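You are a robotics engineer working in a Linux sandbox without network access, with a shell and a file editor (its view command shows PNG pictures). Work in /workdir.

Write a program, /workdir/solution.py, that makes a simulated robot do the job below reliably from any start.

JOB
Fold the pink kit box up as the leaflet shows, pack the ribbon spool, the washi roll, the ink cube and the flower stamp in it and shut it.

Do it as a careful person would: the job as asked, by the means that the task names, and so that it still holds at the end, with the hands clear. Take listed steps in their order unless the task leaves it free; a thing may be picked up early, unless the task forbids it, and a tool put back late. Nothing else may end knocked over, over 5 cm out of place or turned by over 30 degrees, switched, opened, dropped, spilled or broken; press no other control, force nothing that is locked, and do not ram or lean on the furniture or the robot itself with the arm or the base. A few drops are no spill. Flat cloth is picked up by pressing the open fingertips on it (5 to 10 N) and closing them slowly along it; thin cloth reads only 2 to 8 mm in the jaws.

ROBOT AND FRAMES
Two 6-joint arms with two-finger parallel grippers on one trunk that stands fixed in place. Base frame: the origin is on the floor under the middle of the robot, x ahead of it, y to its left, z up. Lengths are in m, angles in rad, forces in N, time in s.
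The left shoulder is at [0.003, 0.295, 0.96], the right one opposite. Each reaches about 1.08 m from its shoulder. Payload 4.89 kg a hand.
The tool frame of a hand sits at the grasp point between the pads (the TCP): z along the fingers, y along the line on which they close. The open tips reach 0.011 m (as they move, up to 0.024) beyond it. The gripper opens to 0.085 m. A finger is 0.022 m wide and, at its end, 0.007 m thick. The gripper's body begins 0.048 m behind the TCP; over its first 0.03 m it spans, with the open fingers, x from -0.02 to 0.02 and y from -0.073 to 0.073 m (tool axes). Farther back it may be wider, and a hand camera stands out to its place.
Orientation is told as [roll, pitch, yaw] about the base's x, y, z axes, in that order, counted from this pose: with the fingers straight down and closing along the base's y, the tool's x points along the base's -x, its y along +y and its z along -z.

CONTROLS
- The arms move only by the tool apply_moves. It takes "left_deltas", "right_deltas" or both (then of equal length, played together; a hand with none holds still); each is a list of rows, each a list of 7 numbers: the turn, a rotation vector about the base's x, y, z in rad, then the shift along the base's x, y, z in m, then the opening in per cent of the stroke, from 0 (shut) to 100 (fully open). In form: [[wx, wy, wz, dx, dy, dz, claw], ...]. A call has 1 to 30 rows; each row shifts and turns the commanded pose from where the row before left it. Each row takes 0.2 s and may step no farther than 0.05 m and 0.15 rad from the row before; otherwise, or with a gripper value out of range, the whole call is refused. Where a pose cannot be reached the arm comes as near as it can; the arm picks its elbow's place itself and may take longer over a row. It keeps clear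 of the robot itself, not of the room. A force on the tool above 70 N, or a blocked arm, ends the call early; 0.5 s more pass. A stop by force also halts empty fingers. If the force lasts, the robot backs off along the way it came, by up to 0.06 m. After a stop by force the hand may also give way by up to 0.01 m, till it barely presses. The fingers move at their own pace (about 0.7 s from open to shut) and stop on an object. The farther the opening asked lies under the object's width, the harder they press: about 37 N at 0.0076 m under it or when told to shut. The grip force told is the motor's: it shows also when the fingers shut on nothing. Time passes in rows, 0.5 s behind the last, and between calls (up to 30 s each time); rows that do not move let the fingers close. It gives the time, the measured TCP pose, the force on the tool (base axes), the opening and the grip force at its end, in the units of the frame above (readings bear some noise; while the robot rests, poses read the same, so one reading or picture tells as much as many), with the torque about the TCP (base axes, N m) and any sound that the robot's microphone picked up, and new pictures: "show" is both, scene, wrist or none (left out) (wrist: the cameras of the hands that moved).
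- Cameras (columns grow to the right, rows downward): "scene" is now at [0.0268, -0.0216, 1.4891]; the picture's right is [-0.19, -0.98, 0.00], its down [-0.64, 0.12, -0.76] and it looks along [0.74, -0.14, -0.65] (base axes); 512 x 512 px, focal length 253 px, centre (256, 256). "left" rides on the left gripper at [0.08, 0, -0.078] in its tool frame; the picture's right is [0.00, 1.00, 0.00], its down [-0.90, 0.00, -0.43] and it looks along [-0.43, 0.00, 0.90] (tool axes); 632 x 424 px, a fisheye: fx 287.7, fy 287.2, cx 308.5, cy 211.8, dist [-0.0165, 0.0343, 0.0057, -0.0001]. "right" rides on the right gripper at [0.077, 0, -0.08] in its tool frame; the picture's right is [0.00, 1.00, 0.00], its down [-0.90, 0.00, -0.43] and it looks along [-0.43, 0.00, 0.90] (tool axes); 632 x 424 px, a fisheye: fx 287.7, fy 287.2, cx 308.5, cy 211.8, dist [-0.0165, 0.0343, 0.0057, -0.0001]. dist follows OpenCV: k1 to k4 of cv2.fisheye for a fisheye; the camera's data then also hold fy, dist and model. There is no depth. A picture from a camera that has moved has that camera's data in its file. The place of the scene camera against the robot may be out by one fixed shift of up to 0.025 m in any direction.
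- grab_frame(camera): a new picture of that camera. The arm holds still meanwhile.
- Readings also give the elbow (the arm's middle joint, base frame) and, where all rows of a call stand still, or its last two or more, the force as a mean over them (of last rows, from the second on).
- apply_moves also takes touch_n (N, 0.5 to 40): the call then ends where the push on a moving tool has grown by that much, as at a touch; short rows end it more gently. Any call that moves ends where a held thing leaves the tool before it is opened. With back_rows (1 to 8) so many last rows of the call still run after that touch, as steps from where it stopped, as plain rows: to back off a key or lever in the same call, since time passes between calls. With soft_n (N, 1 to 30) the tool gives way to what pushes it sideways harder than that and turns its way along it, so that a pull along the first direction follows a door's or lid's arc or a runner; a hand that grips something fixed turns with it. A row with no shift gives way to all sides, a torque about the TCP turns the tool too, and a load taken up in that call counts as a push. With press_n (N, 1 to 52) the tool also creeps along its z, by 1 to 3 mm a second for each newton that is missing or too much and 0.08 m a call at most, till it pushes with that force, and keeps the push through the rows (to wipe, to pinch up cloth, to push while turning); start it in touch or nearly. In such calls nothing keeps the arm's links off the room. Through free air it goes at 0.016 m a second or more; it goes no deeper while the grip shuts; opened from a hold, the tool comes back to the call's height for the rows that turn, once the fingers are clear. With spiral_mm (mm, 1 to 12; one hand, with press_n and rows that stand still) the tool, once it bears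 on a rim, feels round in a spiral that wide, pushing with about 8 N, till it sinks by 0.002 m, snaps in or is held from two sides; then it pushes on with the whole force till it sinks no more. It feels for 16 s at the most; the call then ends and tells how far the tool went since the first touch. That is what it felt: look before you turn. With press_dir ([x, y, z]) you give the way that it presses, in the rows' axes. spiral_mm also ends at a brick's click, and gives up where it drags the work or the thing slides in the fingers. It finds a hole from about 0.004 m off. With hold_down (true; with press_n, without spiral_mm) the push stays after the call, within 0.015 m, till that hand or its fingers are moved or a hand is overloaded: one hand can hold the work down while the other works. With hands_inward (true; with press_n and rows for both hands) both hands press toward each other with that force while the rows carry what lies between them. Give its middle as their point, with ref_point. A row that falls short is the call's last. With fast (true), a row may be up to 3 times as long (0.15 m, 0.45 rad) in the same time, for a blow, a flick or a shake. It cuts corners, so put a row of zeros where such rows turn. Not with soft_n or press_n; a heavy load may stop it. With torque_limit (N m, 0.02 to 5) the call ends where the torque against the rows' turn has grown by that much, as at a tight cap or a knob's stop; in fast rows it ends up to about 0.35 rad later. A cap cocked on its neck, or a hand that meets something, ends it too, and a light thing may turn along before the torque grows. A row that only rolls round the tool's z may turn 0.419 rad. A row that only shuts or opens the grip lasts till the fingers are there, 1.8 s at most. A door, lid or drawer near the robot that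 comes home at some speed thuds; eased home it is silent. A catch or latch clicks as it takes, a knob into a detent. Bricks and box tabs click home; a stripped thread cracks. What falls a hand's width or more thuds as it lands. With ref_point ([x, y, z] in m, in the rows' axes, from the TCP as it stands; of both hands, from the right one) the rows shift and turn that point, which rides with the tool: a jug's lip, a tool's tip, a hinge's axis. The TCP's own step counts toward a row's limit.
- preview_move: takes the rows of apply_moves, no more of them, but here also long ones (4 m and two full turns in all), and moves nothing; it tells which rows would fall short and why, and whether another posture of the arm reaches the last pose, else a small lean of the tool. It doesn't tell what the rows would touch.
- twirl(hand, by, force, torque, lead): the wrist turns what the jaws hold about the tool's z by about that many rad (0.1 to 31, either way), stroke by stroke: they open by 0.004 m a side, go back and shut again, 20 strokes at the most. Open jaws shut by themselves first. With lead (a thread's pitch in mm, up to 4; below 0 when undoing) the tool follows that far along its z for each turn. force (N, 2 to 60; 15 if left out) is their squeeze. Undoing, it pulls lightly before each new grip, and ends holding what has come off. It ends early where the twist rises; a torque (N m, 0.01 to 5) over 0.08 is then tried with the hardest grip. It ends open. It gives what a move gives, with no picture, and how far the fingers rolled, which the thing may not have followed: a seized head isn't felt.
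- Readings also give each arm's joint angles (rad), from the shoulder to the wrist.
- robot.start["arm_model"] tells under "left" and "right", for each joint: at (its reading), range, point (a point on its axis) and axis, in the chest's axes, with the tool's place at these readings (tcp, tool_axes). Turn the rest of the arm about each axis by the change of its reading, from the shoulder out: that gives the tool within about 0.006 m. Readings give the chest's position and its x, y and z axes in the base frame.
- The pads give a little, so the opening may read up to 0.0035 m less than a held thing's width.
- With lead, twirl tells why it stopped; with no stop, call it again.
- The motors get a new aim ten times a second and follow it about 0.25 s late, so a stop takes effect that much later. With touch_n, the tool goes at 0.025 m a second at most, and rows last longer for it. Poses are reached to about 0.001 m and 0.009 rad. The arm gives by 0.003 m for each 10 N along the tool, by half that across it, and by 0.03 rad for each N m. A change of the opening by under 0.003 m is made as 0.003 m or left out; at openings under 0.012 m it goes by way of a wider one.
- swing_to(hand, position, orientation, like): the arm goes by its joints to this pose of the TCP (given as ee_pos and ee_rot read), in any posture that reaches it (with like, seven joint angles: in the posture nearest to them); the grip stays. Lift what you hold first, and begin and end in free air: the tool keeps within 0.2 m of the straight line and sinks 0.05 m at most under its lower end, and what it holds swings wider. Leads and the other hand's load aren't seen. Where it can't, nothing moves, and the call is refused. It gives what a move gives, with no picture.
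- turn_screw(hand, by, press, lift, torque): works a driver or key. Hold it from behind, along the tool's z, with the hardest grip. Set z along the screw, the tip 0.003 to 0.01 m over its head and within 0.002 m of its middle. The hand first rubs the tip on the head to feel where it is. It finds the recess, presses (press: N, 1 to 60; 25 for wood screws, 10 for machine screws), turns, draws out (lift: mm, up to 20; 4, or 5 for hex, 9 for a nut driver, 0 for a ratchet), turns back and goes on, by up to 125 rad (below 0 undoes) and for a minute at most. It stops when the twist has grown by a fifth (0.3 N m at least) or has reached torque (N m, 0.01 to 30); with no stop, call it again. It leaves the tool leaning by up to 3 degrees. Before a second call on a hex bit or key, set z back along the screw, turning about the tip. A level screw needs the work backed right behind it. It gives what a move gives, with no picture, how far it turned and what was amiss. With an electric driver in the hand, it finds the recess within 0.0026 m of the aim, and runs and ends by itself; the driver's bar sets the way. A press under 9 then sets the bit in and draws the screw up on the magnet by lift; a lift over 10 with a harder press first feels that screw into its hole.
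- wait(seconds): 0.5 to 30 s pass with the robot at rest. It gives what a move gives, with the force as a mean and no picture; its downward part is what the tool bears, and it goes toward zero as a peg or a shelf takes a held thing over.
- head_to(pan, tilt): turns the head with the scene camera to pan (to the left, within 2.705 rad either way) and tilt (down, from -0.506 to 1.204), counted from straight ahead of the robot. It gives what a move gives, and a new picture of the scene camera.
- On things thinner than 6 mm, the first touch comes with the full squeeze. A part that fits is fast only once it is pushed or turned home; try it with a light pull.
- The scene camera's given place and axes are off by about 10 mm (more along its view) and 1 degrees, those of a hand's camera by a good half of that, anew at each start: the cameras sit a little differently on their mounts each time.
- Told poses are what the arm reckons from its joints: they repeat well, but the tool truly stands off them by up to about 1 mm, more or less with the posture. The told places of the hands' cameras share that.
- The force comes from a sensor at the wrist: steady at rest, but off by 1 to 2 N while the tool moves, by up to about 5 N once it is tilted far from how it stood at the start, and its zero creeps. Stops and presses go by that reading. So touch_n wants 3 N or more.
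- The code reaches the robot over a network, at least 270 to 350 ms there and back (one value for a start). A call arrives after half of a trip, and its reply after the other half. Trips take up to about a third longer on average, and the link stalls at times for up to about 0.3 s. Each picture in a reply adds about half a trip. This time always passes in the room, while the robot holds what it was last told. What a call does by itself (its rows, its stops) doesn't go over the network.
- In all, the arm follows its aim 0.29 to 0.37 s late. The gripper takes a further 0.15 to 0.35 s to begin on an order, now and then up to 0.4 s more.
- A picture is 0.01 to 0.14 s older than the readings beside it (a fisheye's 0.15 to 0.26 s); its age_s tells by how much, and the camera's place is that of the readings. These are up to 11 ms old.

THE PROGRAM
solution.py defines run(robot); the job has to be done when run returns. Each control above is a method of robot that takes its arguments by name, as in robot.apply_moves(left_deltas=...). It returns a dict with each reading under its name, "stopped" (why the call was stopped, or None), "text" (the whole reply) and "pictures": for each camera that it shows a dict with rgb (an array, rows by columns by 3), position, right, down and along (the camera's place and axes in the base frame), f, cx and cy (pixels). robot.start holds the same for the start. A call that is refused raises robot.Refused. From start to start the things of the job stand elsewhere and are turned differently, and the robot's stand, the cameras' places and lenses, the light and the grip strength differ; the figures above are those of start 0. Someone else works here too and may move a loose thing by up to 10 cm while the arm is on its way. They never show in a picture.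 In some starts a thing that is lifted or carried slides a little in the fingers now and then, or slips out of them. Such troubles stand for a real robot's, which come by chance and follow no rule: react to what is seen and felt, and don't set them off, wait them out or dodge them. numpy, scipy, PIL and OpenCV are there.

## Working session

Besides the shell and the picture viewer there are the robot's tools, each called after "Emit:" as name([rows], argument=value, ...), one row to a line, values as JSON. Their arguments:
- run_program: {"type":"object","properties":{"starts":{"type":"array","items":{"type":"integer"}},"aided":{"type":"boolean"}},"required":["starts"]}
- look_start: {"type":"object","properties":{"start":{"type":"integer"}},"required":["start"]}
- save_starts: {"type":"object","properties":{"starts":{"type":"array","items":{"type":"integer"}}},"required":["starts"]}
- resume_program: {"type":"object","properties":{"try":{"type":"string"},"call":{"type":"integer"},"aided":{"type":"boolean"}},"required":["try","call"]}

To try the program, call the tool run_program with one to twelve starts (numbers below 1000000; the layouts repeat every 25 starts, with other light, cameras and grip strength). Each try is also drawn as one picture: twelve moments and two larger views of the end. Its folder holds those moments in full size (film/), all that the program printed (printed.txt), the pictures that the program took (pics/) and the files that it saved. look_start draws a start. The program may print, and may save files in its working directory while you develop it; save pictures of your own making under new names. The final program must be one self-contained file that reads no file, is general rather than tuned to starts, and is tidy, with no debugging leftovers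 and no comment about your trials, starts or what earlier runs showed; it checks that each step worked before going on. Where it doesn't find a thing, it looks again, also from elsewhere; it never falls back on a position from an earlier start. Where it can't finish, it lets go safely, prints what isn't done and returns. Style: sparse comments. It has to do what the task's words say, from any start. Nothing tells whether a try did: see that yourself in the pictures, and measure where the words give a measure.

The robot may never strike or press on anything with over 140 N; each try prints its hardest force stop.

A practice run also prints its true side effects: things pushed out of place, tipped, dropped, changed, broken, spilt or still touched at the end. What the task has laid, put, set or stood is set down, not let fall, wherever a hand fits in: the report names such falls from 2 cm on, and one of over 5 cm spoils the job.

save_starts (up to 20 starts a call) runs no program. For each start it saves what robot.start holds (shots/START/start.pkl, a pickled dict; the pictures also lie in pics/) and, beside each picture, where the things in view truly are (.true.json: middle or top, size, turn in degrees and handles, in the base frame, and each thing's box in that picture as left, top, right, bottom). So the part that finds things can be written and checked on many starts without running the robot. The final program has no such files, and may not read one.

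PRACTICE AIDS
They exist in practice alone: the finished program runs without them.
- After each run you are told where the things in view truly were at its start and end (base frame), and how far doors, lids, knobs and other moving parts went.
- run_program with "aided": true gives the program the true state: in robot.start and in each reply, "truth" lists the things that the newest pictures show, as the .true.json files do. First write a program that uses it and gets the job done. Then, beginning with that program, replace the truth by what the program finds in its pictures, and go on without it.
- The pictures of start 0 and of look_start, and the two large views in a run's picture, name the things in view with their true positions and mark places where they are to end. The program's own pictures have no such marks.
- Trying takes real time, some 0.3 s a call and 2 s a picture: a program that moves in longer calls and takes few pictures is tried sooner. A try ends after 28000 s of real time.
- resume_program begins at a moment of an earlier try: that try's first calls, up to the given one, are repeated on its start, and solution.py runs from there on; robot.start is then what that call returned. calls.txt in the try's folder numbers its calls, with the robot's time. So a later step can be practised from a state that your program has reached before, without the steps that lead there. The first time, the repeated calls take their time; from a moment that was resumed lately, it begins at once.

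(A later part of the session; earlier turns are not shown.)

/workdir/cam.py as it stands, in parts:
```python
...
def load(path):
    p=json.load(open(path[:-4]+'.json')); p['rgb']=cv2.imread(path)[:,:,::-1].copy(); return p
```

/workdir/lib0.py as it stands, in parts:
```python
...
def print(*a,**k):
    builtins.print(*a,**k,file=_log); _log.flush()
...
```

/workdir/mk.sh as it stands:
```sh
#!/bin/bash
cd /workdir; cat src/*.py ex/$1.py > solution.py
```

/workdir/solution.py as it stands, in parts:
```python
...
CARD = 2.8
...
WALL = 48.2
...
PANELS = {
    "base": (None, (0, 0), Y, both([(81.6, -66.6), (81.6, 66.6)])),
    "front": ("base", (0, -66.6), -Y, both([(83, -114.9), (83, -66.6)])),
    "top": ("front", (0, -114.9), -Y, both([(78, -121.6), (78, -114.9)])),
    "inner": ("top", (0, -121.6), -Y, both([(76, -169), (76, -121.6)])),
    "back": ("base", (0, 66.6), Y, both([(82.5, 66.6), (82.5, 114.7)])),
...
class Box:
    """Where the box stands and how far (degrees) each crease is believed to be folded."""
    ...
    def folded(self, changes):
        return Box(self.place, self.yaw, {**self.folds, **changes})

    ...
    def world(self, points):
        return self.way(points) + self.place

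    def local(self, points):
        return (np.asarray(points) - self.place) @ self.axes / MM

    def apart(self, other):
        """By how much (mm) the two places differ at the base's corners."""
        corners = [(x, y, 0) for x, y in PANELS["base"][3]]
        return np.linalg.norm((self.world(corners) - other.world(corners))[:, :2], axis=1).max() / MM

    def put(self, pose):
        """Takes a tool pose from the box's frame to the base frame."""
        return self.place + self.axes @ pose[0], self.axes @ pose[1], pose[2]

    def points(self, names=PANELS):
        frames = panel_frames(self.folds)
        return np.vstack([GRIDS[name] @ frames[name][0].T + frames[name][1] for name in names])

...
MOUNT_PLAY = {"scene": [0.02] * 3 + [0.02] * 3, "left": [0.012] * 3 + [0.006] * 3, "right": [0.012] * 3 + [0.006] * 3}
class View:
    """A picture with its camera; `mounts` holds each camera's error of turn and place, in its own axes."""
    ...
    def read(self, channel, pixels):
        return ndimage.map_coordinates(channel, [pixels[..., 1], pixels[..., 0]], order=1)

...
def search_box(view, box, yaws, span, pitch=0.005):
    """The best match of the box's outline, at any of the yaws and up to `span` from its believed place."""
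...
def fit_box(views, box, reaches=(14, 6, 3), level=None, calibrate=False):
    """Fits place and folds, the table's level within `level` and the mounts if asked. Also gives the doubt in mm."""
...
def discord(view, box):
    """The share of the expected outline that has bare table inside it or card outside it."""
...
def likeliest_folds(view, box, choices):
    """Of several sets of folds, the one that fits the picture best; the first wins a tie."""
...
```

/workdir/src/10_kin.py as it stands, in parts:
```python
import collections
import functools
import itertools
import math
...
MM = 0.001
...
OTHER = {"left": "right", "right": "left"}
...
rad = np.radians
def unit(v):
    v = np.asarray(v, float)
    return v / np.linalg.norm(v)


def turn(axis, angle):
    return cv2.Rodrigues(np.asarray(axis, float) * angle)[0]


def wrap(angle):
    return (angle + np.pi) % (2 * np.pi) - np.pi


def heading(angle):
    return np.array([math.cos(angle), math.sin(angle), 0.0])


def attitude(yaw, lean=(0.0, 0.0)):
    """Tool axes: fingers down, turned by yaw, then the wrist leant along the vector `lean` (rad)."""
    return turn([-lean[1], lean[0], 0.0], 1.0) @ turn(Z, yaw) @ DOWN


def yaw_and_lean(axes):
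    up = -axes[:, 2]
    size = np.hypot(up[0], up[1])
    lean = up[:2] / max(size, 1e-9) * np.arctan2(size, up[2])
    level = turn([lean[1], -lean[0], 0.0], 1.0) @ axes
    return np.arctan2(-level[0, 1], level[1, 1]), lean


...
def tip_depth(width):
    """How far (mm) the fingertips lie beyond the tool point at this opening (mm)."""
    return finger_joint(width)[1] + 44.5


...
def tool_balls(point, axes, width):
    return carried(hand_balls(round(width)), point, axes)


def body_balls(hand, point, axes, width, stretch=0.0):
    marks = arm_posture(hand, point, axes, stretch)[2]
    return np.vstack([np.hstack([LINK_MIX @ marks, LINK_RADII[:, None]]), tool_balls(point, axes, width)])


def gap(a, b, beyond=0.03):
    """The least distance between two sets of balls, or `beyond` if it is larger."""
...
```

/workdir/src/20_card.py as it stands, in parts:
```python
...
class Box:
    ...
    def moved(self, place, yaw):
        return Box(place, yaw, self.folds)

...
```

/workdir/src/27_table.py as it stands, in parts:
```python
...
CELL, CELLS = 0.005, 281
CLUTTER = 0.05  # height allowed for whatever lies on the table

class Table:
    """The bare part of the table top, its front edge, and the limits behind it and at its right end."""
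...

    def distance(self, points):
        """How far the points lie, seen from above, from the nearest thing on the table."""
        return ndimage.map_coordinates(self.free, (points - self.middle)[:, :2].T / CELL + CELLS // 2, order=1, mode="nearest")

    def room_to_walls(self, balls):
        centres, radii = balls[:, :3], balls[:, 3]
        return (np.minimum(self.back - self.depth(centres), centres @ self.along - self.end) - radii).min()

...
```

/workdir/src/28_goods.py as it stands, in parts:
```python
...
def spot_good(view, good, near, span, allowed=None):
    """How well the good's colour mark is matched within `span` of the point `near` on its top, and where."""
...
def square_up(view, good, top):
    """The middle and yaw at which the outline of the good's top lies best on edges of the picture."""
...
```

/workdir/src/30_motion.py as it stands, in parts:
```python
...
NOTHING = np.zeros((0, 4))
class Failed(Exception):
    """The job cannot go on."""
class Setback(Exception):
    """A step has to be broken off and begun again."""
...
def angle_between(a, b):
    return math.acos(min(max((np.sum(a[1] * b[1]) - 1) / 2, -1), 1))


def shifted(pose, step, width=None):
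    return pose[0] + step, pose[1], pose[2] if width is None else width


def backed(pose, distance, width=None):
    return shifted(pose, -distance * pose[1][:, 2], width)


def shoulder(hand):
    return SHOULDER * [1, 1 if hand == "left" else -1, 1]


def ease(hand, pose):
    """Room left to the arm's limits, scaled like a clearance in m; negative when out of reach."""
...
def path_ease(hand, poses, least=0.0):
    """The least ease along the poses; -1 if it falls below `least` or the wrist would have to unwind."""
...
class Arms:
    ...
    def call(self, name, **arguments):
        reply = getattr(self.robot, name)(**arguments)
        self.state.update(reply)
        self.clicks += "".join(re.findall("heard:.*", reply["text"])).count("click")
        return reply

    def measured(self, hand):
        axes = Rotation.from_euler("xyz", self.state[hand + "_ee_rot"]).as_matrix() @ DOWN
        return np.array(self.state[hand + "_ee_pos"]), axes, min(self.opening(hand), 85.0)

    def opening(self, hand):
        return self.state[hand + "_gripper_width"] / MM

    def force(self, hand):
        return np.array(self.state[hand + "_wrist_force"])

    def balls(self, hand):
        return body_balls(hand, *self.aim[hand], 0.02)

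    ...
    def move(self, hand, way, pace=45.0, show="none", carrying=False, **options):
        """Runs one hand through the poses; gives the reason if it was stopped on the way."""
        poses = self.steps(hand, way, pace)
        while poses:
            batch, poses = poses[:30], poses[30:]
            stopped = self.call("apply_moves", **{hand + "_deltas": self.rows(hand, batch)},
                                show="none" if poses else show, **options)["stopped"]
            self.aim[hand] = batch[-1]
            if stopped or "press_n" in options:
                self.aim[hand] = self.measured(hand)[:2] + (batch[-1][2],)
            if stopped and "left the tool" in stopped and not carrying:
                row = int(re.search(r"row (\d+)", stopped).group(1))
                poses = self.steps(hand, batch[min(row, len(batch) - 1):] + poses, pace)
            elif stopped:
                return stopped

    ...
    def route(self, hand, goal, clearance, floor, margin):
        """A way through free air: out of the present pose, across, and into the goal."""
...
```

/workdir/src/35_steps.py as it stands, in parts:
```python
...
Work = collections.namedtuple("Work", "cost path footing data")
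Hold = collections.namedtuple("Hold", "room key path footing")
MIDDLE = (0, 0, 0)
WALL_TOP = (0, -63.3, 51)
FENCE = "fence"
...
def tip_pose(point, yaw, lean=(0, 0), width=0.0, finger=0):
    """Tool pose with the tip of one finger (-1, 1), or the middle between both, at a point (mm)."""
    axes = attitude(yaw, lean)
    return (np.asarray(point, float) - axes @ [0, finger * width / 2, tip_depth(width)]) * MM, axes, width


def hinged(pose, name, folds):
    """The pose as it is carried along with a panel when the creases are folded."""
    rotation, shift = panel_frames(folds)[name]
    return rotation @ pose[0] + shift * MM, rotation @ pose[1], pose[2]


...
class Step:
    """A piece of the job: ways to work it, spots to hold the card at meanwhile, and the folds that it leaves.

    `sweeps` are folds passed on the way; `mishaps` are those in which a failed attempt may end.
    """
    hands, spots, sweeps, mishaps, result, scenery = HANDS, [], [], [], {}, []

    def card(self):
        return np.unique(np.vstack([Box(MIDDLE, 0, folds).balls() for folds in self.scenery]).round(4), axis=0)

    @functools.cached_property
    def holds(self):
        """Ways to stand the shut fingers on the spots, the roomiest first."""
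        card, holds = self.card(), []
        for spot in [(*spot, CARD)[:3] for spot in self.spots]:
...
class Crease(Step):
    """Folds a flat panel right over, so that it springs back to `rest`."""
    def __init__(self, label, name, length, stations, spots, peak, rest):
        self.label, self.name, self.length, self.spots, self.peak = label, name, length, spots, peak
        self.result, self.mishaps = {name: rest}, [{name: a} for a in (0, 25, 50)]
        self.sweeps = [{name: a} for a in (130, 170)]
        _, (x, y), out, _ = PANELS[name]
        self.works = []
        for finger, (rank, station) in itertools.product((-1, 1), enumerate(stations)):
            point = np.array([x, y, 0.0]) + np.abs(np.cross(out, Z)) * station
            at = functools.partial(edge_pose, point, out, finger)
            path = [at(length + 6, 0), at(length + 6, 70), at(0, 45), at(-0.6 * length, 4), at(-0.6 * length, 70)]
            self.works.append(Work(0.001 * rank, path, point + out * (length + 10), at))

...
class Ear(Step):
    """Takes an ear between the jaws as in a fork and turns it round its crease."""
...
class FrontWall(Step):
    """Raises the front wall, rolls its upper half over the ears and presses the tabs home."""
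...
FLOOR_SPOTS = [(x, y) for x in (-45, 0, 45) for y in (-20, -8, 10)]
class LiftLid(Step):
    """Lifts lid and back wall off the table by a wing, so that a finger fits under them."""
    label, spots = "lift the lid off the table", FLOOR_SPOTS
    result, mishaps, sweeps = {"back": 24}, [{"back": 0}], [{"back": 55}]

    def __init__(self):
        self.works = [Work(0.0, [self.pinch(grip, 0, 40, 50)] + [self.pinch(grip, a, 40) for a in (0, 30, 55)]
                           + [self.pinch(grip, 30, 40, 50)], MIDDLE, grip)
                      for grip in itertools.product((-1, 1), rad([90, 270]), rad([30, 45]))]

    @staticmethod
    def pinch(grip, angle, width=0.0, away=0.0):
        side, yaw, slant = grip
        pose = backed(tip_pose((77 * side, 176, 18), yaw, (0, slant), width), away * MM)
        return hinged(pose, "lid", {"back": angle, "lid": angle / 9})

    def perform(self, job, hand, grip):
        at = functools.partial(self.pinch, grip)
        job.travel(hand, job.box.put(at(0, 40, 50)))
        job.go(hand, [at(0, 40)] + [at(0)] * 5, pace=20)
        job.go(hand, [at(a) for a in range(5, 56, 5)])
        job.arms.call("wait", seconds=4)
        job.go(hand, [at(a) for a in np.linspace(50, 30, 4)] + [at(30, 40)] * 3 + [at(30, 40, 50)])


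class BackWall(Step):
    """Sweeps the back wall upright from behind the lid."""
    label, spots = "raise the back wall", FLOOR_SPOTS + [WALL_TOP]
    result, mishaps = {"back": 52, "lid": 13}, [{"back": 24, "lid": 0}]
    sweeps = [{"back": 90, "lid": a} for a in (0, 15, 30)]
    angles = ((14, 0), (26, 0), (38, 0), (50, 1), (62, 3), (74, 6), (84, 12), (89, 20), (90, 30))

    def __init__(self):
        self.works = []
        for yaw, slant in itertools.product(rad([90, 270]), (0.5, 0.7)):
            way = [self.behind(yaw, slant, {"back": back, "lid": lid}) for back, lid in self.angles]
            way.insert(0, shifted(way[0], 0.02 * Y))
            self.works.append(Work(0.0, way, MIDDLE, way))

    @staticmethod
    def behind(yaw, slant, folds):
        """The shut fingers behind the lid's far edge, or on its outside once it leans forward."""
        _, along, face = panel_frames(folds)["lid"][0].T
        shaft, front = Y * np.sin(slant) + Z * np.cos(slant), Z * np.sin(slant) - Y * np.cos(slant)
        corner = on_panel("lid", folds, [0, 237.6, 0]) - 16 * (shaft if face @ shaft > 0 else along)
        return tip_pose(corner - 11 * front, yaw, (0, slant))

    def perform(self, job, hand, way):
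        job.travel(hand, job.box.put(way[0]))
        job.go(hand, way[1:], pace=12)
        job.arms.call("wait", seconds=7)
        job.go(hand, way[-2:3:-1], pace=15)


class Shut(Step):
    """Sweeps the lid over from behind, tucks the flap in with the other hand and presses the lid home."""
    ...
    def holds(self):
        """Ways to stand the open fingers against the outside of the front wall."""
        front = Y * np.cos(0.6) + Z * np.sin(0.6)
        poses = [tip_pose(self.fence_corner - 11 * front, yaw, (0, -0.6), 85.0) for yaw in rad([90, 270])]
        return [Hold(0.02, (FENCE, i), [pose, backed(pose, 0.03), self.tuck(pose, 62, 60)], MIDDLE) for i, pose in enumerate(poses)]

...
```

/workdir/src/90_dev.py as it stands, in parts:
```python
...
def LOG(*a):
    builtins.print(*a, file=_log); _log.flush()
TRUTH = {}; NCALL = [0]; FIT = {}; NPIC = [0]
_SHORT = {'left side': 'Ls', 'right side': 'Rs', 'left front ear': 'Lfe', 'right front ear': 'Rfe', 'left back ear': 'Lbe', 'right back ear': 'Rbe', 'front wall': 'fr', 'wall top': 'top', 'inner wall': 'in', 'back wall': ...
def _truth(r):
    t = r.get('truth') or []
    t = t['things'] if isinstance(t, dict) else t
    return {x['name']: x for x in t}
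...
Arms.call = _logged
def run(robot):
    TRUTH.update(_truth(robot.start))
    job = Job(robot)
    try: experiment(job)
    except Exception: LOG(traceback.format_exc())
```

```bash
cd /workdir && cat > src/37_pack.py <<'E'


# ---------------------------------------------------------------- packing

class Item:
    """One of the goods: where the middle of its top was last seen, and the way its length lies."""

    def __init__(self, good, top, yaw=0.0):
        self.good, self.top, self.yaw = good, np.array(top), yaw

    def balls(self):
        good = self.good
        steps = np.array(list(itertools.product((-1.0, 0.0, 1.0), repeat=2)))
        if good.round:
            steps /= np.maximum(np.linalg.norm(steps, axis=1, keepdims=True), 1)
        centres = np.c_[steps * [good.length / 2 - 8, good.width / 2 - 8], np.full(9, -8.0)]
        return np.c_[Box(self.top, self.yaw).world(centres), np.full(9, 8 * MM)]

    def grip(self, spin, lean, play=0.0):
        """The jaws round it, turned by `spin` from its length and leant about their own line."""
        good = self.good
        width = good.length if abs(math.sin(spin)) > 0.5 else good.width
        axes, middle = attitude(self.yaw + spin, lean * heading(self.yaw + spin)[:2]), good.height / 2 + 1
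        beyond = (middle - 3 - 11 * abs(math.sin(lean))) / math.cos(lean)
        return self.top + (Z * (middle - good.height) + axes[:, 2] * (beyond - tip_depth(width))) * MM, axes, width + play


class Pack(Step):
    """Each attempt takes the next of the goods to its place in the box, or else to a spot nearer to it."""
    label, attempts = "pack the goods", 14
    leans = (0.0, -0.2, 0.2, -0.4, 0.4, -0.55, 0.55, -0.7, 0.7)

    def __init__(self):
        self.packed = []
        self.works = [Work(0.0, [tip_pose((*good.slot, z), yaw, width=46.0) for good in GOODS for z in (6, 90)], MIDDLE, None)
                      for yaw in rad([90, 270])]

    def transfers(self, job, item, goals):
        """Ways to take the item to one of the goals, as (score, hand, spin, lean, goal)."""
        others = np.vstack([other.balls() for other in job.items if other is not item] + [job.box.balls()])

        def room(hand, pose):
            least = path_ease(hand, [pose, shifted(pose, 0.07 * Z)], 0.003)
            if least < 0:
                return least
            balls = body_balls(hand, *pose)
            return min(least, job.table.room_to_walls(balls), 3 * (gap(balls, others) + 0.002))

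        for hand, lean, spin in itertools.product(HANDS, self.leans, rad(range(0, 360, 30 if item.good.round else 90))):
            least = room(hand, item.grip(spin, lean, 14))
            if least > 0:
                for cost, goal in goals(spin):
                    both = min(least, room(hand, goal.grip(spin, lean, 6)))
                    if both > 0:
                        swing = angle_between(item.grip(spin, lean), goal.grip(spin, lean))
                        yield min(both, 0.012) - 0.02 * abs(lean) - 0.001 * swing - cost, hand, spin, lean, goal

    def plan(self, job, item):
        good, box = item.good, job.box

        def slots(spin):
            top = box.world([*good.slot, CARD + good.height])
            return [(0.0, Item(good, top, box.yaw + side * np.pi / 2 - spin)) for side in (-1, 1)]

        def stopovers(spin):
            return [(0.05 * np.linalg.norm(spot - box.place), Item(good, spot + good.height * MM * Z, yaw - spin))
                    for spot in spots for yaw in rad(range(0, 360, 45))]

        best = max(self.transfers(job, item, slots), key=lambda way: way[0], default=None)
        if best is None:
            spots = job.bare_spots()[:4]
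            best = max(self.transfers(job, item, stopovers), key=lambda way: way[0], default=None)
        if best is None:
            raise Setback(f"no hand can take the {good.name}")
        return best[1:]

    def perform(self, job, *_):
        item = next(item for item in job.items if item not in self.packed)
        job.find(item)
        hand, spin, lean, goal = self.plan(job, item)
        LOG('pack', item.good.name, hand, round(spin, 2), lean, job.box.local(goal.top).round())
        self.pick_up(job, hand, item, spin, lean)
        self.set_down(job, hand, goal.grip(spin, lean), goal)
        item.top, item.yaw = goal.top, goal.yaw

    @staticmethod
    def pick_up(job, hand, item, spin, lean):
        arms, name = job.arms, item.good.name
        job.travel(hand, shifted(item.grip(spin, lean, 14), 0.07 * Z))
        top, yaw = item.top, item.yaw
        if not job.sight(job.picture(hand), item, 0.03) or np.linalg.norm(item.top - top) > 0.008:
            raise Setback(f"the {name} has been moved")
        item.yaw = yaw + np.clip(wrap(4 * (item.yaw - yaw)) / 4, -0.2, 0.2)
        arms.move(hand, [shifted(item.grip(spin, lean, 14), 0.025 * Z)])
        arms.move(hand, [item.grip(spin, lean, 14)], pace=5, touch_n=5)
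        point, axes, _ = arms.aim[hand]
        high = (point - item.grip(spin, lean)[0])[2]
        REP(job, hand, 'at %s %.1f' % (name, high / MM))
        if high > 0.009:
            raise Setback(f"a finger came down on the {name}")
        pose = point + (0.002 if high > 0.001 else 0.0) * Z, axes, item.grip(spin, lean, -5)[2]
        arms.move(hand, [pose] * 5)
        REP(job, hand, 'grip')
        arms.load[hand] = np.c_[(item.balls()[:, :3] - point) @ axes, item.balls()[:, 3]]
        if arms.move(hand, [shifted(pose, 0.035 * Z)], pace=12) or not arms.holds(hand):
            raise Setback(f"the {name} did not stay in the fingers")

    @staticmethod
    def set_down(job, hand, pose, goal):
        arms, width = job.arms, pose[2]
        pose = shifted(pose, 0.0, job.arms.aim[hand][2])
        job.travel(hand, shifted(pose, 0.07 * Z))
        for aside in (0, 6, 11):
            above = shifted(pose, job.box.way(aside * np.sign(goal.good.slot[1]) * Y))
            if arms.move(hand, [shifted(above, 0.026 * Z)], pace=15) or not arms.holds(hand):
                raise Setback(f"the {goal.good.name} slipped on the way")
            arms.move(hand, [shifted(above, -0.008 * Z)], pace=3, touch_n=3)
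            REP(job, hand, 'down %.1f' % ((arms.aim[hand][0] - pose[0])[2] / MM))
            if (arms.aim[hand][0] - pose[0])[2] < 0.013:
                break
        pose = shifted(arms.aim[hand], 0.0, width + 6)
        arms.load[hand] = NOTHING
        arms.move(hand, [pose] * 4 + [shifted(pose, 0.07 * Z)], pace=15)

    def is_done(self, job, view, folds):
        self.packed = []
        for item in job.items:
            probe = Item(item.good, job.box.world([0, 0, CARD + item.good.height]))
            if job.sight(view, probe, 0.08) and np.all(abs(job.box.local(probe.top)[:2]) < [80, 65]):
                item.top, item.yaw = probe.top, probe.yaw
                if np.all(abs(job.box.local(item.top)[:2]) < [47, 33]):
                    self.packed.append(item)
        return len(self.packed) == len(GOODS)


def job_stages():
    """The steps in stages; within a stage their order is free."""
    base, lid = [(0, 50), (0, -50), (0, 0)], [(0, 125), (0, 160), (0, 225), (-30, 130), (30, 130)]
    stages = [
        [Crease("stand a side up", ("side", side), WALL, (0, -30, 30), base, 150, 82) for side in (-1, 1)],
        [Ear(kind, side) for kind in ("front ear", "back ear") for side in (-1, 1)],
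        [FrontWall()],
        [Crease("fold a wing of the lid", ("wing", side), 40, (195,), lid, 160, 90) for side in (-1, 1)]
        + [Crease("fold the lid's flap", "flap", 39.4, (0, -40, 40), lid, 140, 74)],
        [LiftLid()], [BackWall()], [Pack()], [Shut()],
    ]
    after = {}
    for stage in stages:
        before = after
        after = dict(collections.ChainMap(*[step.result for step in stage], before))
        for step in stage:
            step.scenery = [before, after] + [{**after, **sweep} for sweep in step.sweeps]
    return stages
E
cat > src/40_job.py <<'E'


# ---------------------------------------------------------------- the job

LEVEL = 0.74  # first guess of the table's height
CAMERA, SIGHT = np.array([0.08, 0.0, -0.08]), unit([-0.2, 0.0, 0.98])
Plan = collections.namedtuple("Plan", "room hand work hold")


def towards_arm(hand, point):
    return unit((shoulder(hand) - point) * [1, 1, 0])


class Job:
    def __init__(self, robot):
        self.arms = Arms(robot)
        self.mounts = {name: np.zeros(6) for name in MOUNT_PLAY}
        self.stages = job_stages()
        self.box = self.table = self.holder = self.hold = None
        self.items, self.wary = [], True

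    # -- getting about

    def clearance(self):
        card = self.box.balls()

        def room(balls):
            if self.table is None:
                return gap(balls, card)
            return min(gap(balls, card), self.table.room(balls))

        return room

    def park(self, hand):
        way = -towards_arm(hand, self.box.place) @ turn(Z, rad(-15 if hand == "left" else 15))
        point = (shoulder(hand) + 0.46 * way) * [1, 1, 0] + (self.box.place[2] + 0.23) * Z
        _, axes, width = self.arms.aim[hand]
        goals = [(point, attitude(yaw_and_lean(axes)[0] + a), width) for a in (0, 0.6, -0.6)]
        self.travel(hand, max(goals, key=lambda goal: min(ease(hand, goal), 0.02)), make_room=False)

    def travel(self, hand, goal, make_room=True):
        make_room = make_room and self.holder is None
        way = self.arms.route(hand, goal, self.clearance(), self.box.place[2], 0.025 if make_room else 0.0)
        if way is None and make_room:
            self.park(OTHER[hand])
            return self.travel(hand, goal, False)
        if way is None:
            raise Setback(f"no free way for the {hand} hand")
        stopped = self.arms.move(hand, way)
        if stopped:
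            raise Setback(stopped)
        self.arms.aim[hand] = self.arms.measured(hand)[:2] + (goal[2],)

    def go(self, hand, poses, **options):
        """Runs a hand through poses of the box's frame; tells whether it ended at a touch."""
        stopped = self.arms.move(hand, [self.box.put(pose) for pose in poses], **options)
        if stopped and "touch_n" not in options:
            raise Setback(stopped)
        return bool(stopped)

    def back_off(self):
        """Sets down and lets go whatever the hands have, and draws them back from the table."""
        arms = self.arms
        for hand in sorted(HANDS, key=lambda hand: hand == self.holder):
            if len(arms.load[hand]) and arms.holds(hand):
                arms.move(hand, [shifted(arms.aim[hand], (self.box.place - arms.aim[hand][0]) * Z)], pace=5, touch_n=3)
            arms.load[hand] = NOTHING
            pose = shifted(arms.aim[hand], 0.0, min(arms.aim[hand][2] + 12, 85.0))
            if hand == self.holder:
                self.release()
            elif self.box and pose[0][2] < self.box.place[2] + 0.13:
                arms.move(hand, [pose] * 3 + [backed(pose, 0.06)], pace=15)

    # -- looking

    def picture(self, camera):
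        return View(camera, self.arms.call("grab_frame", camera=camera)["pictures"][camera], self.mounts)

    def vantage(self, hand, target, distance, yaw=None, lean=0.0):
        """The cost and pose of a view of the target from above, as near to this yaw and lean as can be."""
        yaw = yaw_and_lean(self.arms.aim[hand][1])[0] if yaw is None else yaw
        clearance = self.clearance()
        choices = itertools.product(rad(range(-180, 180, 20)), np.arange(0, 0.8, 0.15), (0.0, -0.8, 0.8))
        for cost, spin, size, aside in sorted((0.3 * abs(a) + abs(b - lean) + 0.2 * abs(c), a, b, c) for a, b, c in choices):
            axes = attitude(yaw + spin, size * (turn(Z, aside) @ towards_arm(hand, target))[:2])
            pose = target - axes @ (CAMERA + distance * SIGHT), axes, 0.0
            if ease(hand, pose) > 0.01:
                balls = body_balls(hand, *pose)
                if clearance(balls) > 0.015 and (self.holder is None or gap(balls, self.arms.balls(self.holder)) > 0.02):
                    return cost, pose
        return np.inf, None

    def look(self, target, hand=None, distance=0.28, yaw=None, lean=0.0):
        """A picture of the target from a free hand, the given one unless the other has a much better view."""
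        views = [(*self.vantage(free, target, distance, yaw, lean), free) for free in HANDS if free != self.holder]
        cost, pose, hand = min(views, key=lambda view: view[0] - 0.7 * (view[2] == hand))
        if pose is None and self.holder:
            self.release()
            return self.look(target, hand, distance, yaw, lean)
        if pose is None:
            raise Setback("no hand can bring its camera there")
        self.travel(hand, pose)
        return self.picture(hand)

    def find_blank(self):
        for pan in (None, 0.0, 0.6, -0.6):
            if pan is not None:
                for hand in HANDS:
                    self.park(hand)
                self.arms.call("head_to", pan=pan, tilt=0.75)
            view = self.picture("scene")
            ahead = 0.8 * unit(view.axes[:, 2] * [1, 1, 0]) + LEVEL * Z
            score, self.box = search_box(view, Box(ahead, 0), rad(range(0, 360, 6)), 0.55, 0.008)
            if score > 0.05:
                return
        raise Setback("the pink blank is not in sight")

    def feel_level(self, hand):
        spot = self.box.place + 0.05 * towards_arm(hand, self.box.place)
        pose = tip_pose(spot / MM + CARD * Z, yaw_and_lean(self.arms.aim[hand][1])[0])
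        self.travel(hand, shifted(pose, 0.02 * Z))
        self.arms.move(hand, [shifted(pose, 0.008 * Z)], pace=3, touch_n=3) or self.arms.move(
            hand, [shifted(pose, -0.015 * Z)], pace=0.8, touch_n=3)
        self.box.place[2] += (self.arms.measured(hand)[0] - pose[0])[2]
        self.arms.move(hand, [shifted(pose, 0.05 * Z)])

    def survey(self):
        """Finds the blank, calibrates the cameras on it, maps the table and finds the goods."""
        self.find_blank()
        hands = sorted(HANDS, key=lambda hand: -np.linalg.norm(self.box.place - shoulder(hand)))
        middle, views = self.box.world(50 * Y), []
        aside = 0.11 * np.cross(Z, unit(middle * [1, 1, 0]))
        for hand in hands:
            self.park(OTHER[hand])
            ahead = -towards_arm(hand, middle)
            for spin, step, lean in ((-90, 1, 0.0), (0, -1, 0.45), (90, -1, 0.0), (170, 1, 0.3)):
                _, pose = self.vantage(hand, middle + step * aside, 0.32, math.atan2(ahead[1], ahead[0]) + rad(spin), lean)
                self.travel(hand, pose)
                views.append(self.picture(hand))
        _, box = search_box(views[0], self.box, self.box.yaw + rad(np.arange(-9, 10, 1.5)), 0.06, 0.004)
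        self.box, _ = fit_box(views, box, (14, 8, 4), level=0.02, calibrate=True)
        SEEN(self, 'survey0', self.box, [round(discord(view, self.box), 2) for view in views])
        if max(discord(view, self.box) for view in views) > 0.25:
            raise Setback("the pictures of the blank do not agree")
        self.feel_level(hands[1])
        self.park(hands[1])
        views.append(self.picture("scene"))
        self.box, _ = fit_box(views, self.box, (8, 4, 3), calibrate=True)
        self.table = Table(views, self.box)
        SEEN(self, 'survey', self.box, round(self.table.front, 3), round(self.table.back, 3), round(self.table.end, 3))
        self.items = []
        for good in GOODS:
            near = self.box.place + (TRAY_FLOOR + good.height * MM) * Z
            sightings = [spot_good(view, good, near, 0.6, self.table.spans) for view in views]
            self.items.append(Item(good, max(sightings, key=lambda sighting: sighting[0])[1]))

    def locate(self, view, choices):
        """Takes the box's place, and the likeliest choice of folds, from a picture; gives the measured folds."""
        box = self.box
        for search in (False, True):
            if search:
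                yaws = self.box.yaw + rad(range(-60, 61, 3))
                box = max((search_box(view, self.box.folded(choice), yaws, 0.15) for choice in choices), key=lambda found: found[0])[1]
            for _ in range(2):
                believed = self.box.folded(likeliest_folds(view, self.box.moved(box.place, box.yaw), choices))
                box, doubt = fit_box([view], believed.moved(box.place, box.yaw))
            SEEN(self, 'locate %s' % view.name, box, 'doubt %.1f discord %.2f' % (doubt, discord(view, box)), FIT['faults'])
            if doubt < 1.5 and discord(view, box) < 0.15:
                self.box = believed.moved(box.place, box.yaw)
                return box.folds

    def inspect(self, focus, hand=None, choices=({},)):
        """Looks at the box, from elsewhere again if need be; gives the picture and the measured folds."""
        for distance, yaw in ((0.28, None), (0.33, self.box.yaw), (0.33, self.box.yaw + np.pi / 2), (0.4, None)):
            view = self.look(self.box.world(focus), hand, distance, yaw)
            folds = self.locate(view, list(choices))
            if folds is not None:
                return view, folds
            self.release()
            self.park(OTHER[view.name])
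            hand = None
        raise Failed("the box cannot be made out in the pictures")

    def confirm(self, hand):
        """Makes sure by a picture from close by that the box has stayed where it was."""
        if self.wary:
            view = self.picture(hand)
            box, doubt = fit_box([view], self.box, shift=0.005)
            SEEN(self, 'confirm %s' % hand, box, 'doubt %.1f apart %.1f discord %.2f' % (doubt, box.apart(self.box), discord(view, self.box)))
            if box.apart(self.box) > 3.5 + doubt or discord(view, self.box) > 0.35:
                raise Setback("the box has been moved")

    def sight(self, view, item, span):
        """Updates the item's place from a picture, if it shows the item within `span` of it."""
        for _ in range(2):
            score, top = spot_good(view, item.good, item.top, span, self.table.spans)
            if score < 0.45:
                LOG('   not seen', item.good.name, round(score, 2))
                return False
            inside = np.all(abs(self.box.local(top)[:2]) < [82, 67])
            floor = CARD * MM if inside else TRAY_FLOOR * (self.table.distance(top[None])[0] < 0)
            item.top, span = np.r_[top[:2], self.box.place[2] + floor + item.good.height * MM], 0.02
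        if not item.good.round:
            item.top, item.yaw = square_up(view, item.good, item.top)
        ITEM(self, item, score)
        return True

    def find(self, item):
        """Looks for an item where it was last seen, then all along the table."""
        middle = self.box.place + (self.table.back / 2 - self.table.depth(self.box.place)) * self.table.inward
        places = [item.top] + [middle + self.table.along * step for step in (0, -0.2, -0.4, 0.2, 0.4)]
        for place in places:
            probe = Item(item.good, np.r_[place[:2], item.top[2]])
            if self.table.spans(probe.top[None])[0]:
                view = self.look(probe.top, distance=0.26)
                if self.sight(view, probe, 0.25):
                    if np.linalg.norm((probe.top - place)[:2]) > 0.06:
                        view = self.look(probe.top, view.name, 0.26)
                    for other in self.items:
                        other.top = probe.top if other is item else other.top
                        self.sight(view, other, 0.06)
                    return
        raise Failed(f"the {item.good.name} is not to be found")

    def bare_spots(self):
        """Free spots of the table round the box, the nearest first."""
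        spots = np.array([self.box.place + radius * heading(bearing)
                          for radius in (0.17, 0.21, 0.25, 0.3) for bearing in rad(range(0, 360, 20))])
        card = self.box.world(self.box.points() * [1, 1, 0])
        return spots[(self.table.distance(spots) > 0.05) & (self.table.depth(spots) > 0.06) & (cdist(spots, card).min(1) > 0.07)]

    # -- planning

    def ways(self, step, box, margin):
        """The step's works that a hand reaches with the box at this place."""
        for work, hand in itertools.product(step.works, HANDS):
            if self.table.depth(box.world(work.footing)) > 0.008 + margin:
                path = [box.put(pose) for pose in work.path]
                room = path_ease(hand, path, margin)
                if room > 0:
                    yield room, hand, work, path

    def choose(self, step, box, margin=0.003, quick=False):
        """The best pairing of a work with a hold for the other hand; any that will do if `quick`."""
        @functools.cache
        def stand(hand, index):
            hold = step.holds[index]
            path = [box.put(pose) for pose in hold.path]
            room = path_ease(hand, path, margin) if self.table.depth(box.world(hold.footing)) > 0.015 + margin else -1.0
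            balls = body_balls(hand, *path[0]) if room > 0 else None
            return min(room, hold.room, self.table.room(balls) - margin) if room > 0 else room, balls

        best = Plan(-1.0, None, None, None)
        ways = sorted(self.ways(step, box, margin), key=lambda way: way[2].cost - way[0])
        for room, hand, work, path in ways[:6] if quick else ways:
            swept = np.vstack([body_balls(hand, *pose) for pose in path])
            room = min(room, self.table.room(swept) - margin)
            if room > 0 and not step.holds:
                return Plan(room, hand, work, None)
            for index, hold in enumerate(step.holds if room > 0 else []):
                kept = self.holder == OTHER[hand] and hold.key == self.hold.key
                cost = work.cost + (0.0 if kept else 0.005)
                if min(room, hold.room) - cost > best.room:
                    own, balls = stand(OTHER[hand], index)
                    if own > 0 and min(room, own) - cost > best.room:
                        least = min(room, own, gap(balls, swept) - 0.006)
                        if least > 0 and least - cost > best.room:
                            best = Plan(least - cost, hand, work, hold)
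                            if quick:
                                return best
        return best if best.hand else None

    def foresee(self, possible):
        """How many of the coming steps pass the test, before a stage is held up."""
        count = 0
        for stage in self.stages:
            passed = sum(bool(possible(step)) for step in stage)
            count += passed
            if passed < len(stage):
                break
        return count

    def haul_grips(self):
        for side, yaw, slant in itertools.product((-1, 1), rad([90, 270]), (0.0, -0.3, 0.3, -0.55, 0.55)):
            fold = self.box.folds.get(("side", side), 0)
            if fold > 60:
                pose = tip_pose((81.6 * side, -20 * slant, 24), yaw, (0, slant))
                pose = hinged(pose, ("side", side), {("side", side): fold - 90 - 2 * (fold < 85)})
                if gap(tool_balls(*pose[:2], 26), self.box.folded({("side", side): 0}).moved(MIDDLE, 0).balls()) > 0.003:
                    yield pose

    def haul_way(self, goal, grips, footprint):
        """A hand, its grip on a standing side and the places through which it can slide the box to the goal."""
        start, spin = self.box, wrap(goal.yaw - self.box.yaw)
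        shares = np.linspace(0, 1, int(np.linalg.norm(goal.place - start.place) / 0.012 + abs(spin) / 0.06) + 8)
        need = min(0.012, self.table.distance(start.world(footprint)).min() - 0.001)
        for bow, sway, lead in itertools.product((0.0, 0.04, 0.08), (0.0, 0.06, -0.06), (0.0, 0.3, -0.3)):
            places = []
            for share in shares:
                swell = np.sin(np.pi * share)
                place = start.place + (share + lead * swell) * (goal.place - start.place)
                places.append(Box(place + swell * (sway * self.table.along - bow * self.table.inward), start.yaw + (share - lead * swell) * spin))
            if all(self.table.depth(box.place) > 0.05 and self.table.distance(box.world(footprint)).min() >= need for box in places):
                options = [(path_ease(hand, [box.put(grip) for box in places], 0.003) - 0.005 * np.linalg.norm(yaw_and_lean(grip[1])[1]), hand, grip)
                           for hand in HANDS for grip in grips]
                for room, hand, grip in sorted(options, key=lambda option: -option[0]):
                    if room > -0.5 and min(self.table.room(body_balls(hand, *box.put(grip))) for box in places) > 0.005:
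                        return hand, grip, places

    def better_place(self):
        """The haul to a place where as many of the coming steps as possible can be done."""
        table, footprint, grips = self.table, self.box.points()[::2] * [1, 1, 0], list(self.haul_grips())
        edge = self.box.place - table.depth(self.box.place) * table.inward
        square = math.atan2(table.inward[1], table.inward[0])
        goals = []
        for depth, step, spin, half in itertools.product((0.095, 0.115, 0.135, 0.155, 0.18, 0.21), np.arange(-0.3, 0.31, 0.03),
                                                         rad([0, -12, 12, -25, 25, -40, 40]), (0, np.pi)):
            goal = self.box.moved(edge + depth * table.inward + step * table.along, square + spin + half)
            if goal.apart(self.box) > 10 and table.distance(goal.world(footprint)).min() > 0.015:
                hope = self.foresee(lambda step: next(self.ways(step, goal, 0.01), None))
                reach = max(np.linalg.norm(goal.place - shoulder(hand)) for hand in HANDS)
                goals.append((hope, reach + 0.1 * abs(spin) + 0.04 * abs(wrap(goal.yaw - self.box.yaw)) + 0.1 * abs(step), goal))
        best, most, trials = None, 0, 0
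        for hope, _, goal in sorted(goals, key=lambda entry: (-entry[0], entry[1])):
            if hope <= most or trials > 80:
                break
            way = self.haul_way(goal, grips, footprint)
            trials += bool(way)
            count = way and self.foresee(lambda step: self.choose(step, goal, 0.008, quick=True))
            if way and count > most:
                best, most = way, count
        LOG('haul', len(goals), 'goals', trials, 'trials', most, 'of', sum(map(len, self.stages)), best and (best[0], best[2][-1].place.round(3), round(np.degrees(wrap(best[2][-1].yaw))), round(np.degrees(best[2][-1].yaw - self.box.yaw))))
        return best

    # -- working

    def reposition(self):
        """Slides the box by a standing side to where the hands can get at it."""
        self.release()
        way = self.better_place()
        if way is None:
            raise Failed("the hands cannot get at the box")
        hand, grip, places = way
        self.park(OTHER[hand])
        self.travel(hand, self.box.put(backed(grip, 0.05, 26.0)))
        self.confirm(hand)
        self.go(hand, [shifted(grip, 0.0, 26.0)] + [grip] * 6, pace=20)
        REP(self, hand, 'pinched', True)
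        self.arms.move(hand, [box.put(shifted(grip, 0.003 * Z)) for box in places] + [places[-1].put(grip)], pace=15, carrying=True)
        REP(self, hand, 'hauled', True)
        pose = shifted(self.arms.aim[hand], 0.0, 26.0)
        reached = min(places, key=lambda box: np.linalg.norm(box.put(grip)[0] - pose[0]) + 0.1 * angle_between(box.put(grip), pose))
        self.box = self.box.moved(reached.place, reached.yaw)
        self.arms.move(hand, [pose] * 4 + [backed(pose, 0.055)], pace=20)
        self.inspect(40 * Y, hand)

    def press_way(self, hand):
        """Down and a little towards the arm, whose give would otherwise drive the tips outward."""
        return unit(-Z - 0.2 * -towards_arm(hand, self.arms.aim[hand][0]))

    def take_hold(self, hand, hold):
        if self.holder == hand and hold.key == self.hold.key:
            return
        self.release()
        pose, hover = hold.path[:2]
        self.travel(hand, self.box.put(hover))
        self.confirm(hand)
        if hold.key[0] == FENCE:
            self.go(hand, [pose], pace=10)
        else:
            self.go(hand, [shifted(pose, 0.004 * Z)], pace=25)
            self.arms.move(hand, [self.arms.aim[hand]] * 8, press_n=28, hold_down=True, press_dir=self.press_way(hand).tolist())
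        self.holder, self.hold = hand, hold
        REP(self, hand, 'hold')
        if hold.key[0] != FENCE and self.arms.force(hand)[2] < 15:
            raise Setback("the card is not held down")
        self.confirm(hand)

    def release(self):
        hand, self.holder = self.holder, None
        if hand and self.hold.key[0] == FENCE:
            self.arms.move(hand, [backed(self.arms.aim[hand], 0.04)], pace=10)
        elif hand:
            self.arms.move(hand, [shifted(self.arms.aim[hand], -0.028 * self.press_way(hand))], pace=14)
            self.arms.aim[hand] = self.arms.measured(hand)[:2] + (0.0,)

    def attempt(self, step, plan):
        """Works one step and looks at what came of it."""
        LOG('== t%.0f' % self.arms.state['time'], step.label, plan.hand, round(plan.room, 4), plan.hold and (plan.hold.key[0], np.round(plan.hold.key[1], 2)))
        before, choices = self.box, [{}]
        try:
            if plan.hold:
                self.take_hold(OTHER[plan.hand], plan.hold)
            else:
                self.release()
            choices = [step.result] + step.mishaps
            step.perform(self, plan.hand, plan.work.data)
        except Setback as reason:
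            LOG('SETBACK', reason)
            self.back_off()
        view, folds = self.inspect(step.focus, plan.hand, choices)
        self.wary = choices != [{}] or self.box.apart(before) > 2.5
        return choices != [{}] and step.is_done(self, view, folds)

    def work(self):
        tries = collections.Counter()
        while self.stages:
            CHECKPOINT(self)
            plans = ((step, self.choose(step, self.box)) for step in self.stages[0])
            step, plan = next((pair for pair in plans if pair[1]), (None, None))
            tries[step] += 1
            if tries[step] > (step.attempts if step else 8):
                raise Failed("it went wrong time and again")
            try:
                if step is None:
                    self.reposition()
                elif self.attempt(step, plan):
                    self.stages[0].remove(step)
                    self.stages = [stage for stage in self.stages if stage]
            except Setback as reason:
                LOG('SETBACK outer', reason)
                self.back_off()
                self.wary = False
                self.inspect(40 * Y)


def run(robot):
    job = Job(robot)
    try:
        for remaining in (2, 1, 0):
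            try:
                job.survey()
                break
            except Setback as reason:
                LOG('SETBACK survey', reason)
                if not remaining:
                    raise
                job.back_off()
        job.work()
    except (Failed, Setback, robot.Refused) as reason:
        LOG(traceback.format_exc())
        print(f"Stopped: {reason}. Not done: " + "; ".join(step.label for stage in job.stages for step in stage) + ".")
    with contextlib.suppress(Setback, robot.Refused):
        job.back_off()
        for hand in HANDS:
            job.park(hand)
    END(job)
E
python3 - <<'E'
p='/workdir/src/10_kin.py'; s=open(p).read()
s=s.replace('import collections\n','import collections\nimport contextlib\n'); open(p,'w').write(s)
p='/workdir/src/27_table.py'; s=open(p).read()
s=s.replace('''    def distance(self, points):''','''    def spans(self, points):
        return (self.depth(points) > 0) & (self.depth(points) < self.back) & (points @ self.along > self.end)

    def distance(self, points):''')
s=s.replace("CLUTTER = 0.05 ","CLUTTER = 0.045 ")
open(p,'w').write(s)
p='/workdir/src/30_motion.py'; s=open(p).read()
s=s.replace('''    def balls(self, hand):''','''    def holds(self, hand):
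        return self.state[hand + "_finger_force"] > 8 and self.opening(hand) > self.aim[hand][2] + 0.5

    def balls(self, hand):''')
s=s.replace('and not carrying:','and not (carrying or len(self.load[hand])):')
open(p,'w').write(s)
p='/workdir/src/35_steps.py'; s=open(p).read()
s=s.replace('''    hands, spots, sweeps, mishaps, result, scenery = HANDS, [], [], [], {}, []
''','''    spots, sweeps, mishaps, result, scenery = [], [], [], {}, []
    focus, attempts = MIDDLE, 5
''')
s=s.replace('''        _, (x, y), out, _ = PANELS[name]
        self.works = []''','''        _, (x, y), out, _ = PANELS[name]
        self.works, self.focus = [], (0, np.mean(spots, axis=0)[1], 0)''')
s=s.replace('''    label, spots = "lift the lid off the table", FLOOR_SPOTS''','''    label, spots, focus = "lift the lid off the table", FLOOR_SPOTS, (0, 100, 0)''')
s=s.replace('''    label, spots = "raise the back wall", FLOOR_SPOTS + [WALL_TOP]''','''    label, spots, focus = "raise the back wall", FLOOR_SPOTS + [WALL_TOP], (0, 50, 0)''')
open(p,'w').write(s)
p='/workdir/src/90_dev.py'; s=open(p).read()
a=s.index('def run(robot)')
s=s[:a]+'''AIDED = [False]; PICS = True
def _angles(fr): return ' '.join('%s=%.0f' % (_SHORT.get(k[13:], k[13:]), v['now']) for k, v in sorted(fr.items()) if k.startswith('pink kit') and abs(v.get('now', 0)) > 0.5)
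def REP(job, hand, tag, pic=False):
    a = job.arms; b = job.box; m = a.measured(hand); d = ''
    if pic and PICS and AIDED[0]:
        a.call('grab_frame', camera=hand); fr = a.fresh; B = fr.get('pink kit box'); d = _angles(fr)
        if B: d += ' box %s %.0f t%s' % (b.local(B['centre']).round(0), np.degrees(wrap(rad(B['yaw']) - b.yaw)), B.get('tilt'))
    LOG('  #%d t%.0f %s %s tcp%s e%s F%s w%.1f/%.0f |' % (NCALL[0], a.state['time'], hand[0], tag, b.local(m[0]).round(), ((m[0] - a.aim[hand][0]) @ b.axes / MM).round(1), (a.force(hand) @ b.axes).round(1), a.opening(hand), a.state[hand + '_finger_force']), d)
def _name(k): return k if isinstance(k, str) else 'LR'[k[1] > 0] + ''.join(w[0] for w in k[0].split())
def SEEN(job, tag, box, *more):
    fr = getattr(job.arms, 'fresh', {}); B = fr.get('pink kit box') or (TRUTH.get('pink kit box') if 'survey' in tag else None); d = ''
    if B: d = 'err%s %.1f z%.1f' % (-box.local(B['centre'])[:2].round(1), np.degrees(wrap(box.yaw - rad(B['yaw']))), (box.place[2] - 0.74) / MM)
    LOG('  #%d %s' % (NCALL[0], tag), box.place[:2].round(3), round(np.degrees(wrap(box.yaw)), 1), d, *more, 'n%d' % FIT.get('n', 0),
        *([] if 'confirm' in tag else ['fit', ' '.join('%s=%.0f' % (_name(k), v) for k, v in box.folds.items() if v), '| true', _angles(fr)]))
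def ITEM(job, item, score):
    t = getattr(job.arms, 'fresh', {}).get(item.good.name); d = ''
    if t: d = 'err%s %.0f tilt%s' % (((item.top - t['centre'])[:2] / MM).round(1), (np.degrees(item.yaw) - t['yaw'] + 45) % 90 - 45, t.get('tilt'))
    LOG('   #%d item' % NCALL[0], item.good.name[:5], round(float(score), 2), job.box.local(item.top).round(), d)
def CHECKPOINT(job):
    st = dict(box=job.box.__dict__, mounts=job.mounts, table=job.table.__dict__, holder=job.holder, hold=job.hold and tuple(job.hold), aim=job.arms.aim, wary=job.wary,
              items=[(i.top, i.yaw) for i in job.items], left=[[(s.label, list(s.result)) for s in g] for g in job.stages], truth=TRUTH,
              packed=[job.items.index(i) for g in job.stages for s in g for i in getattr(s, 'packed', [])])
    pickle.dump(st, open('ck_%03d.pkl' % NCALL[0], 'wb')); LOG('CK', NCALL[0])
def RESTORE(job, path):
    st = pickle.load(open(path, 'rb')); NCALL[0] = int(path[-7:-4]); TRUTH.update(st['truth'])
    job.box = Box([0, 0, 0], 0); job.box.__dict__.update(st['box']); job.mounts.update(st['mounts'])
    job.table = Table.__new__(Table); job.table.__dict__.update(st['table'])
    job.holder, job.hold, job.wary = st['holder'], st['hold'] and Hold(*st['hold']), st['wary']; job.arms.aim = st['aim']
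    job.items = [Item(g, *i) for g, i in zip(GOODS, st['items'])]
    left = [x for g in st['left'] for x in g]
    job.stages = [g for g in ([s for s in g if (s.label, list(s.result)) in left] for g in job.stages) if g]
    for g in job.stages:
        for s in g:
            if isinstance(s, Pack): s.packed = [job.items[i] for i in st['packed']]
def END(job):
    job.arms.call('grab_frame', camera='scene')
    LOG('END t%.0f calls %d cpu %.0f left %d |' % (job.arms.state['time'], NCALL[0], _time.process_time(), sum(map(len, job.stages))), _angles(TRUTH))
_run = run; RESUME = {}
def run(robot):
    TRUTH.update(_truth(robot.start)); AIDED[0] = bool(TRUTH)
    if START in RESUME: Job.survey = lambda job: RESTORE(job, '/workdir/runs/%s_start%d/ck_%03d.pkl' % (RESUME[START][0], START, RESUME[START][1]))
    try: _run(robot)
    except Exception: LOG(traceback.format_exc())
'''
open(p,'w').write(s)
E
echo "" > ex/none.py; ./mk.sh none; python3 -m pyflakes solution.py 2>&1 | head -20
```

```text
python3.13: No module named pyflakes
```

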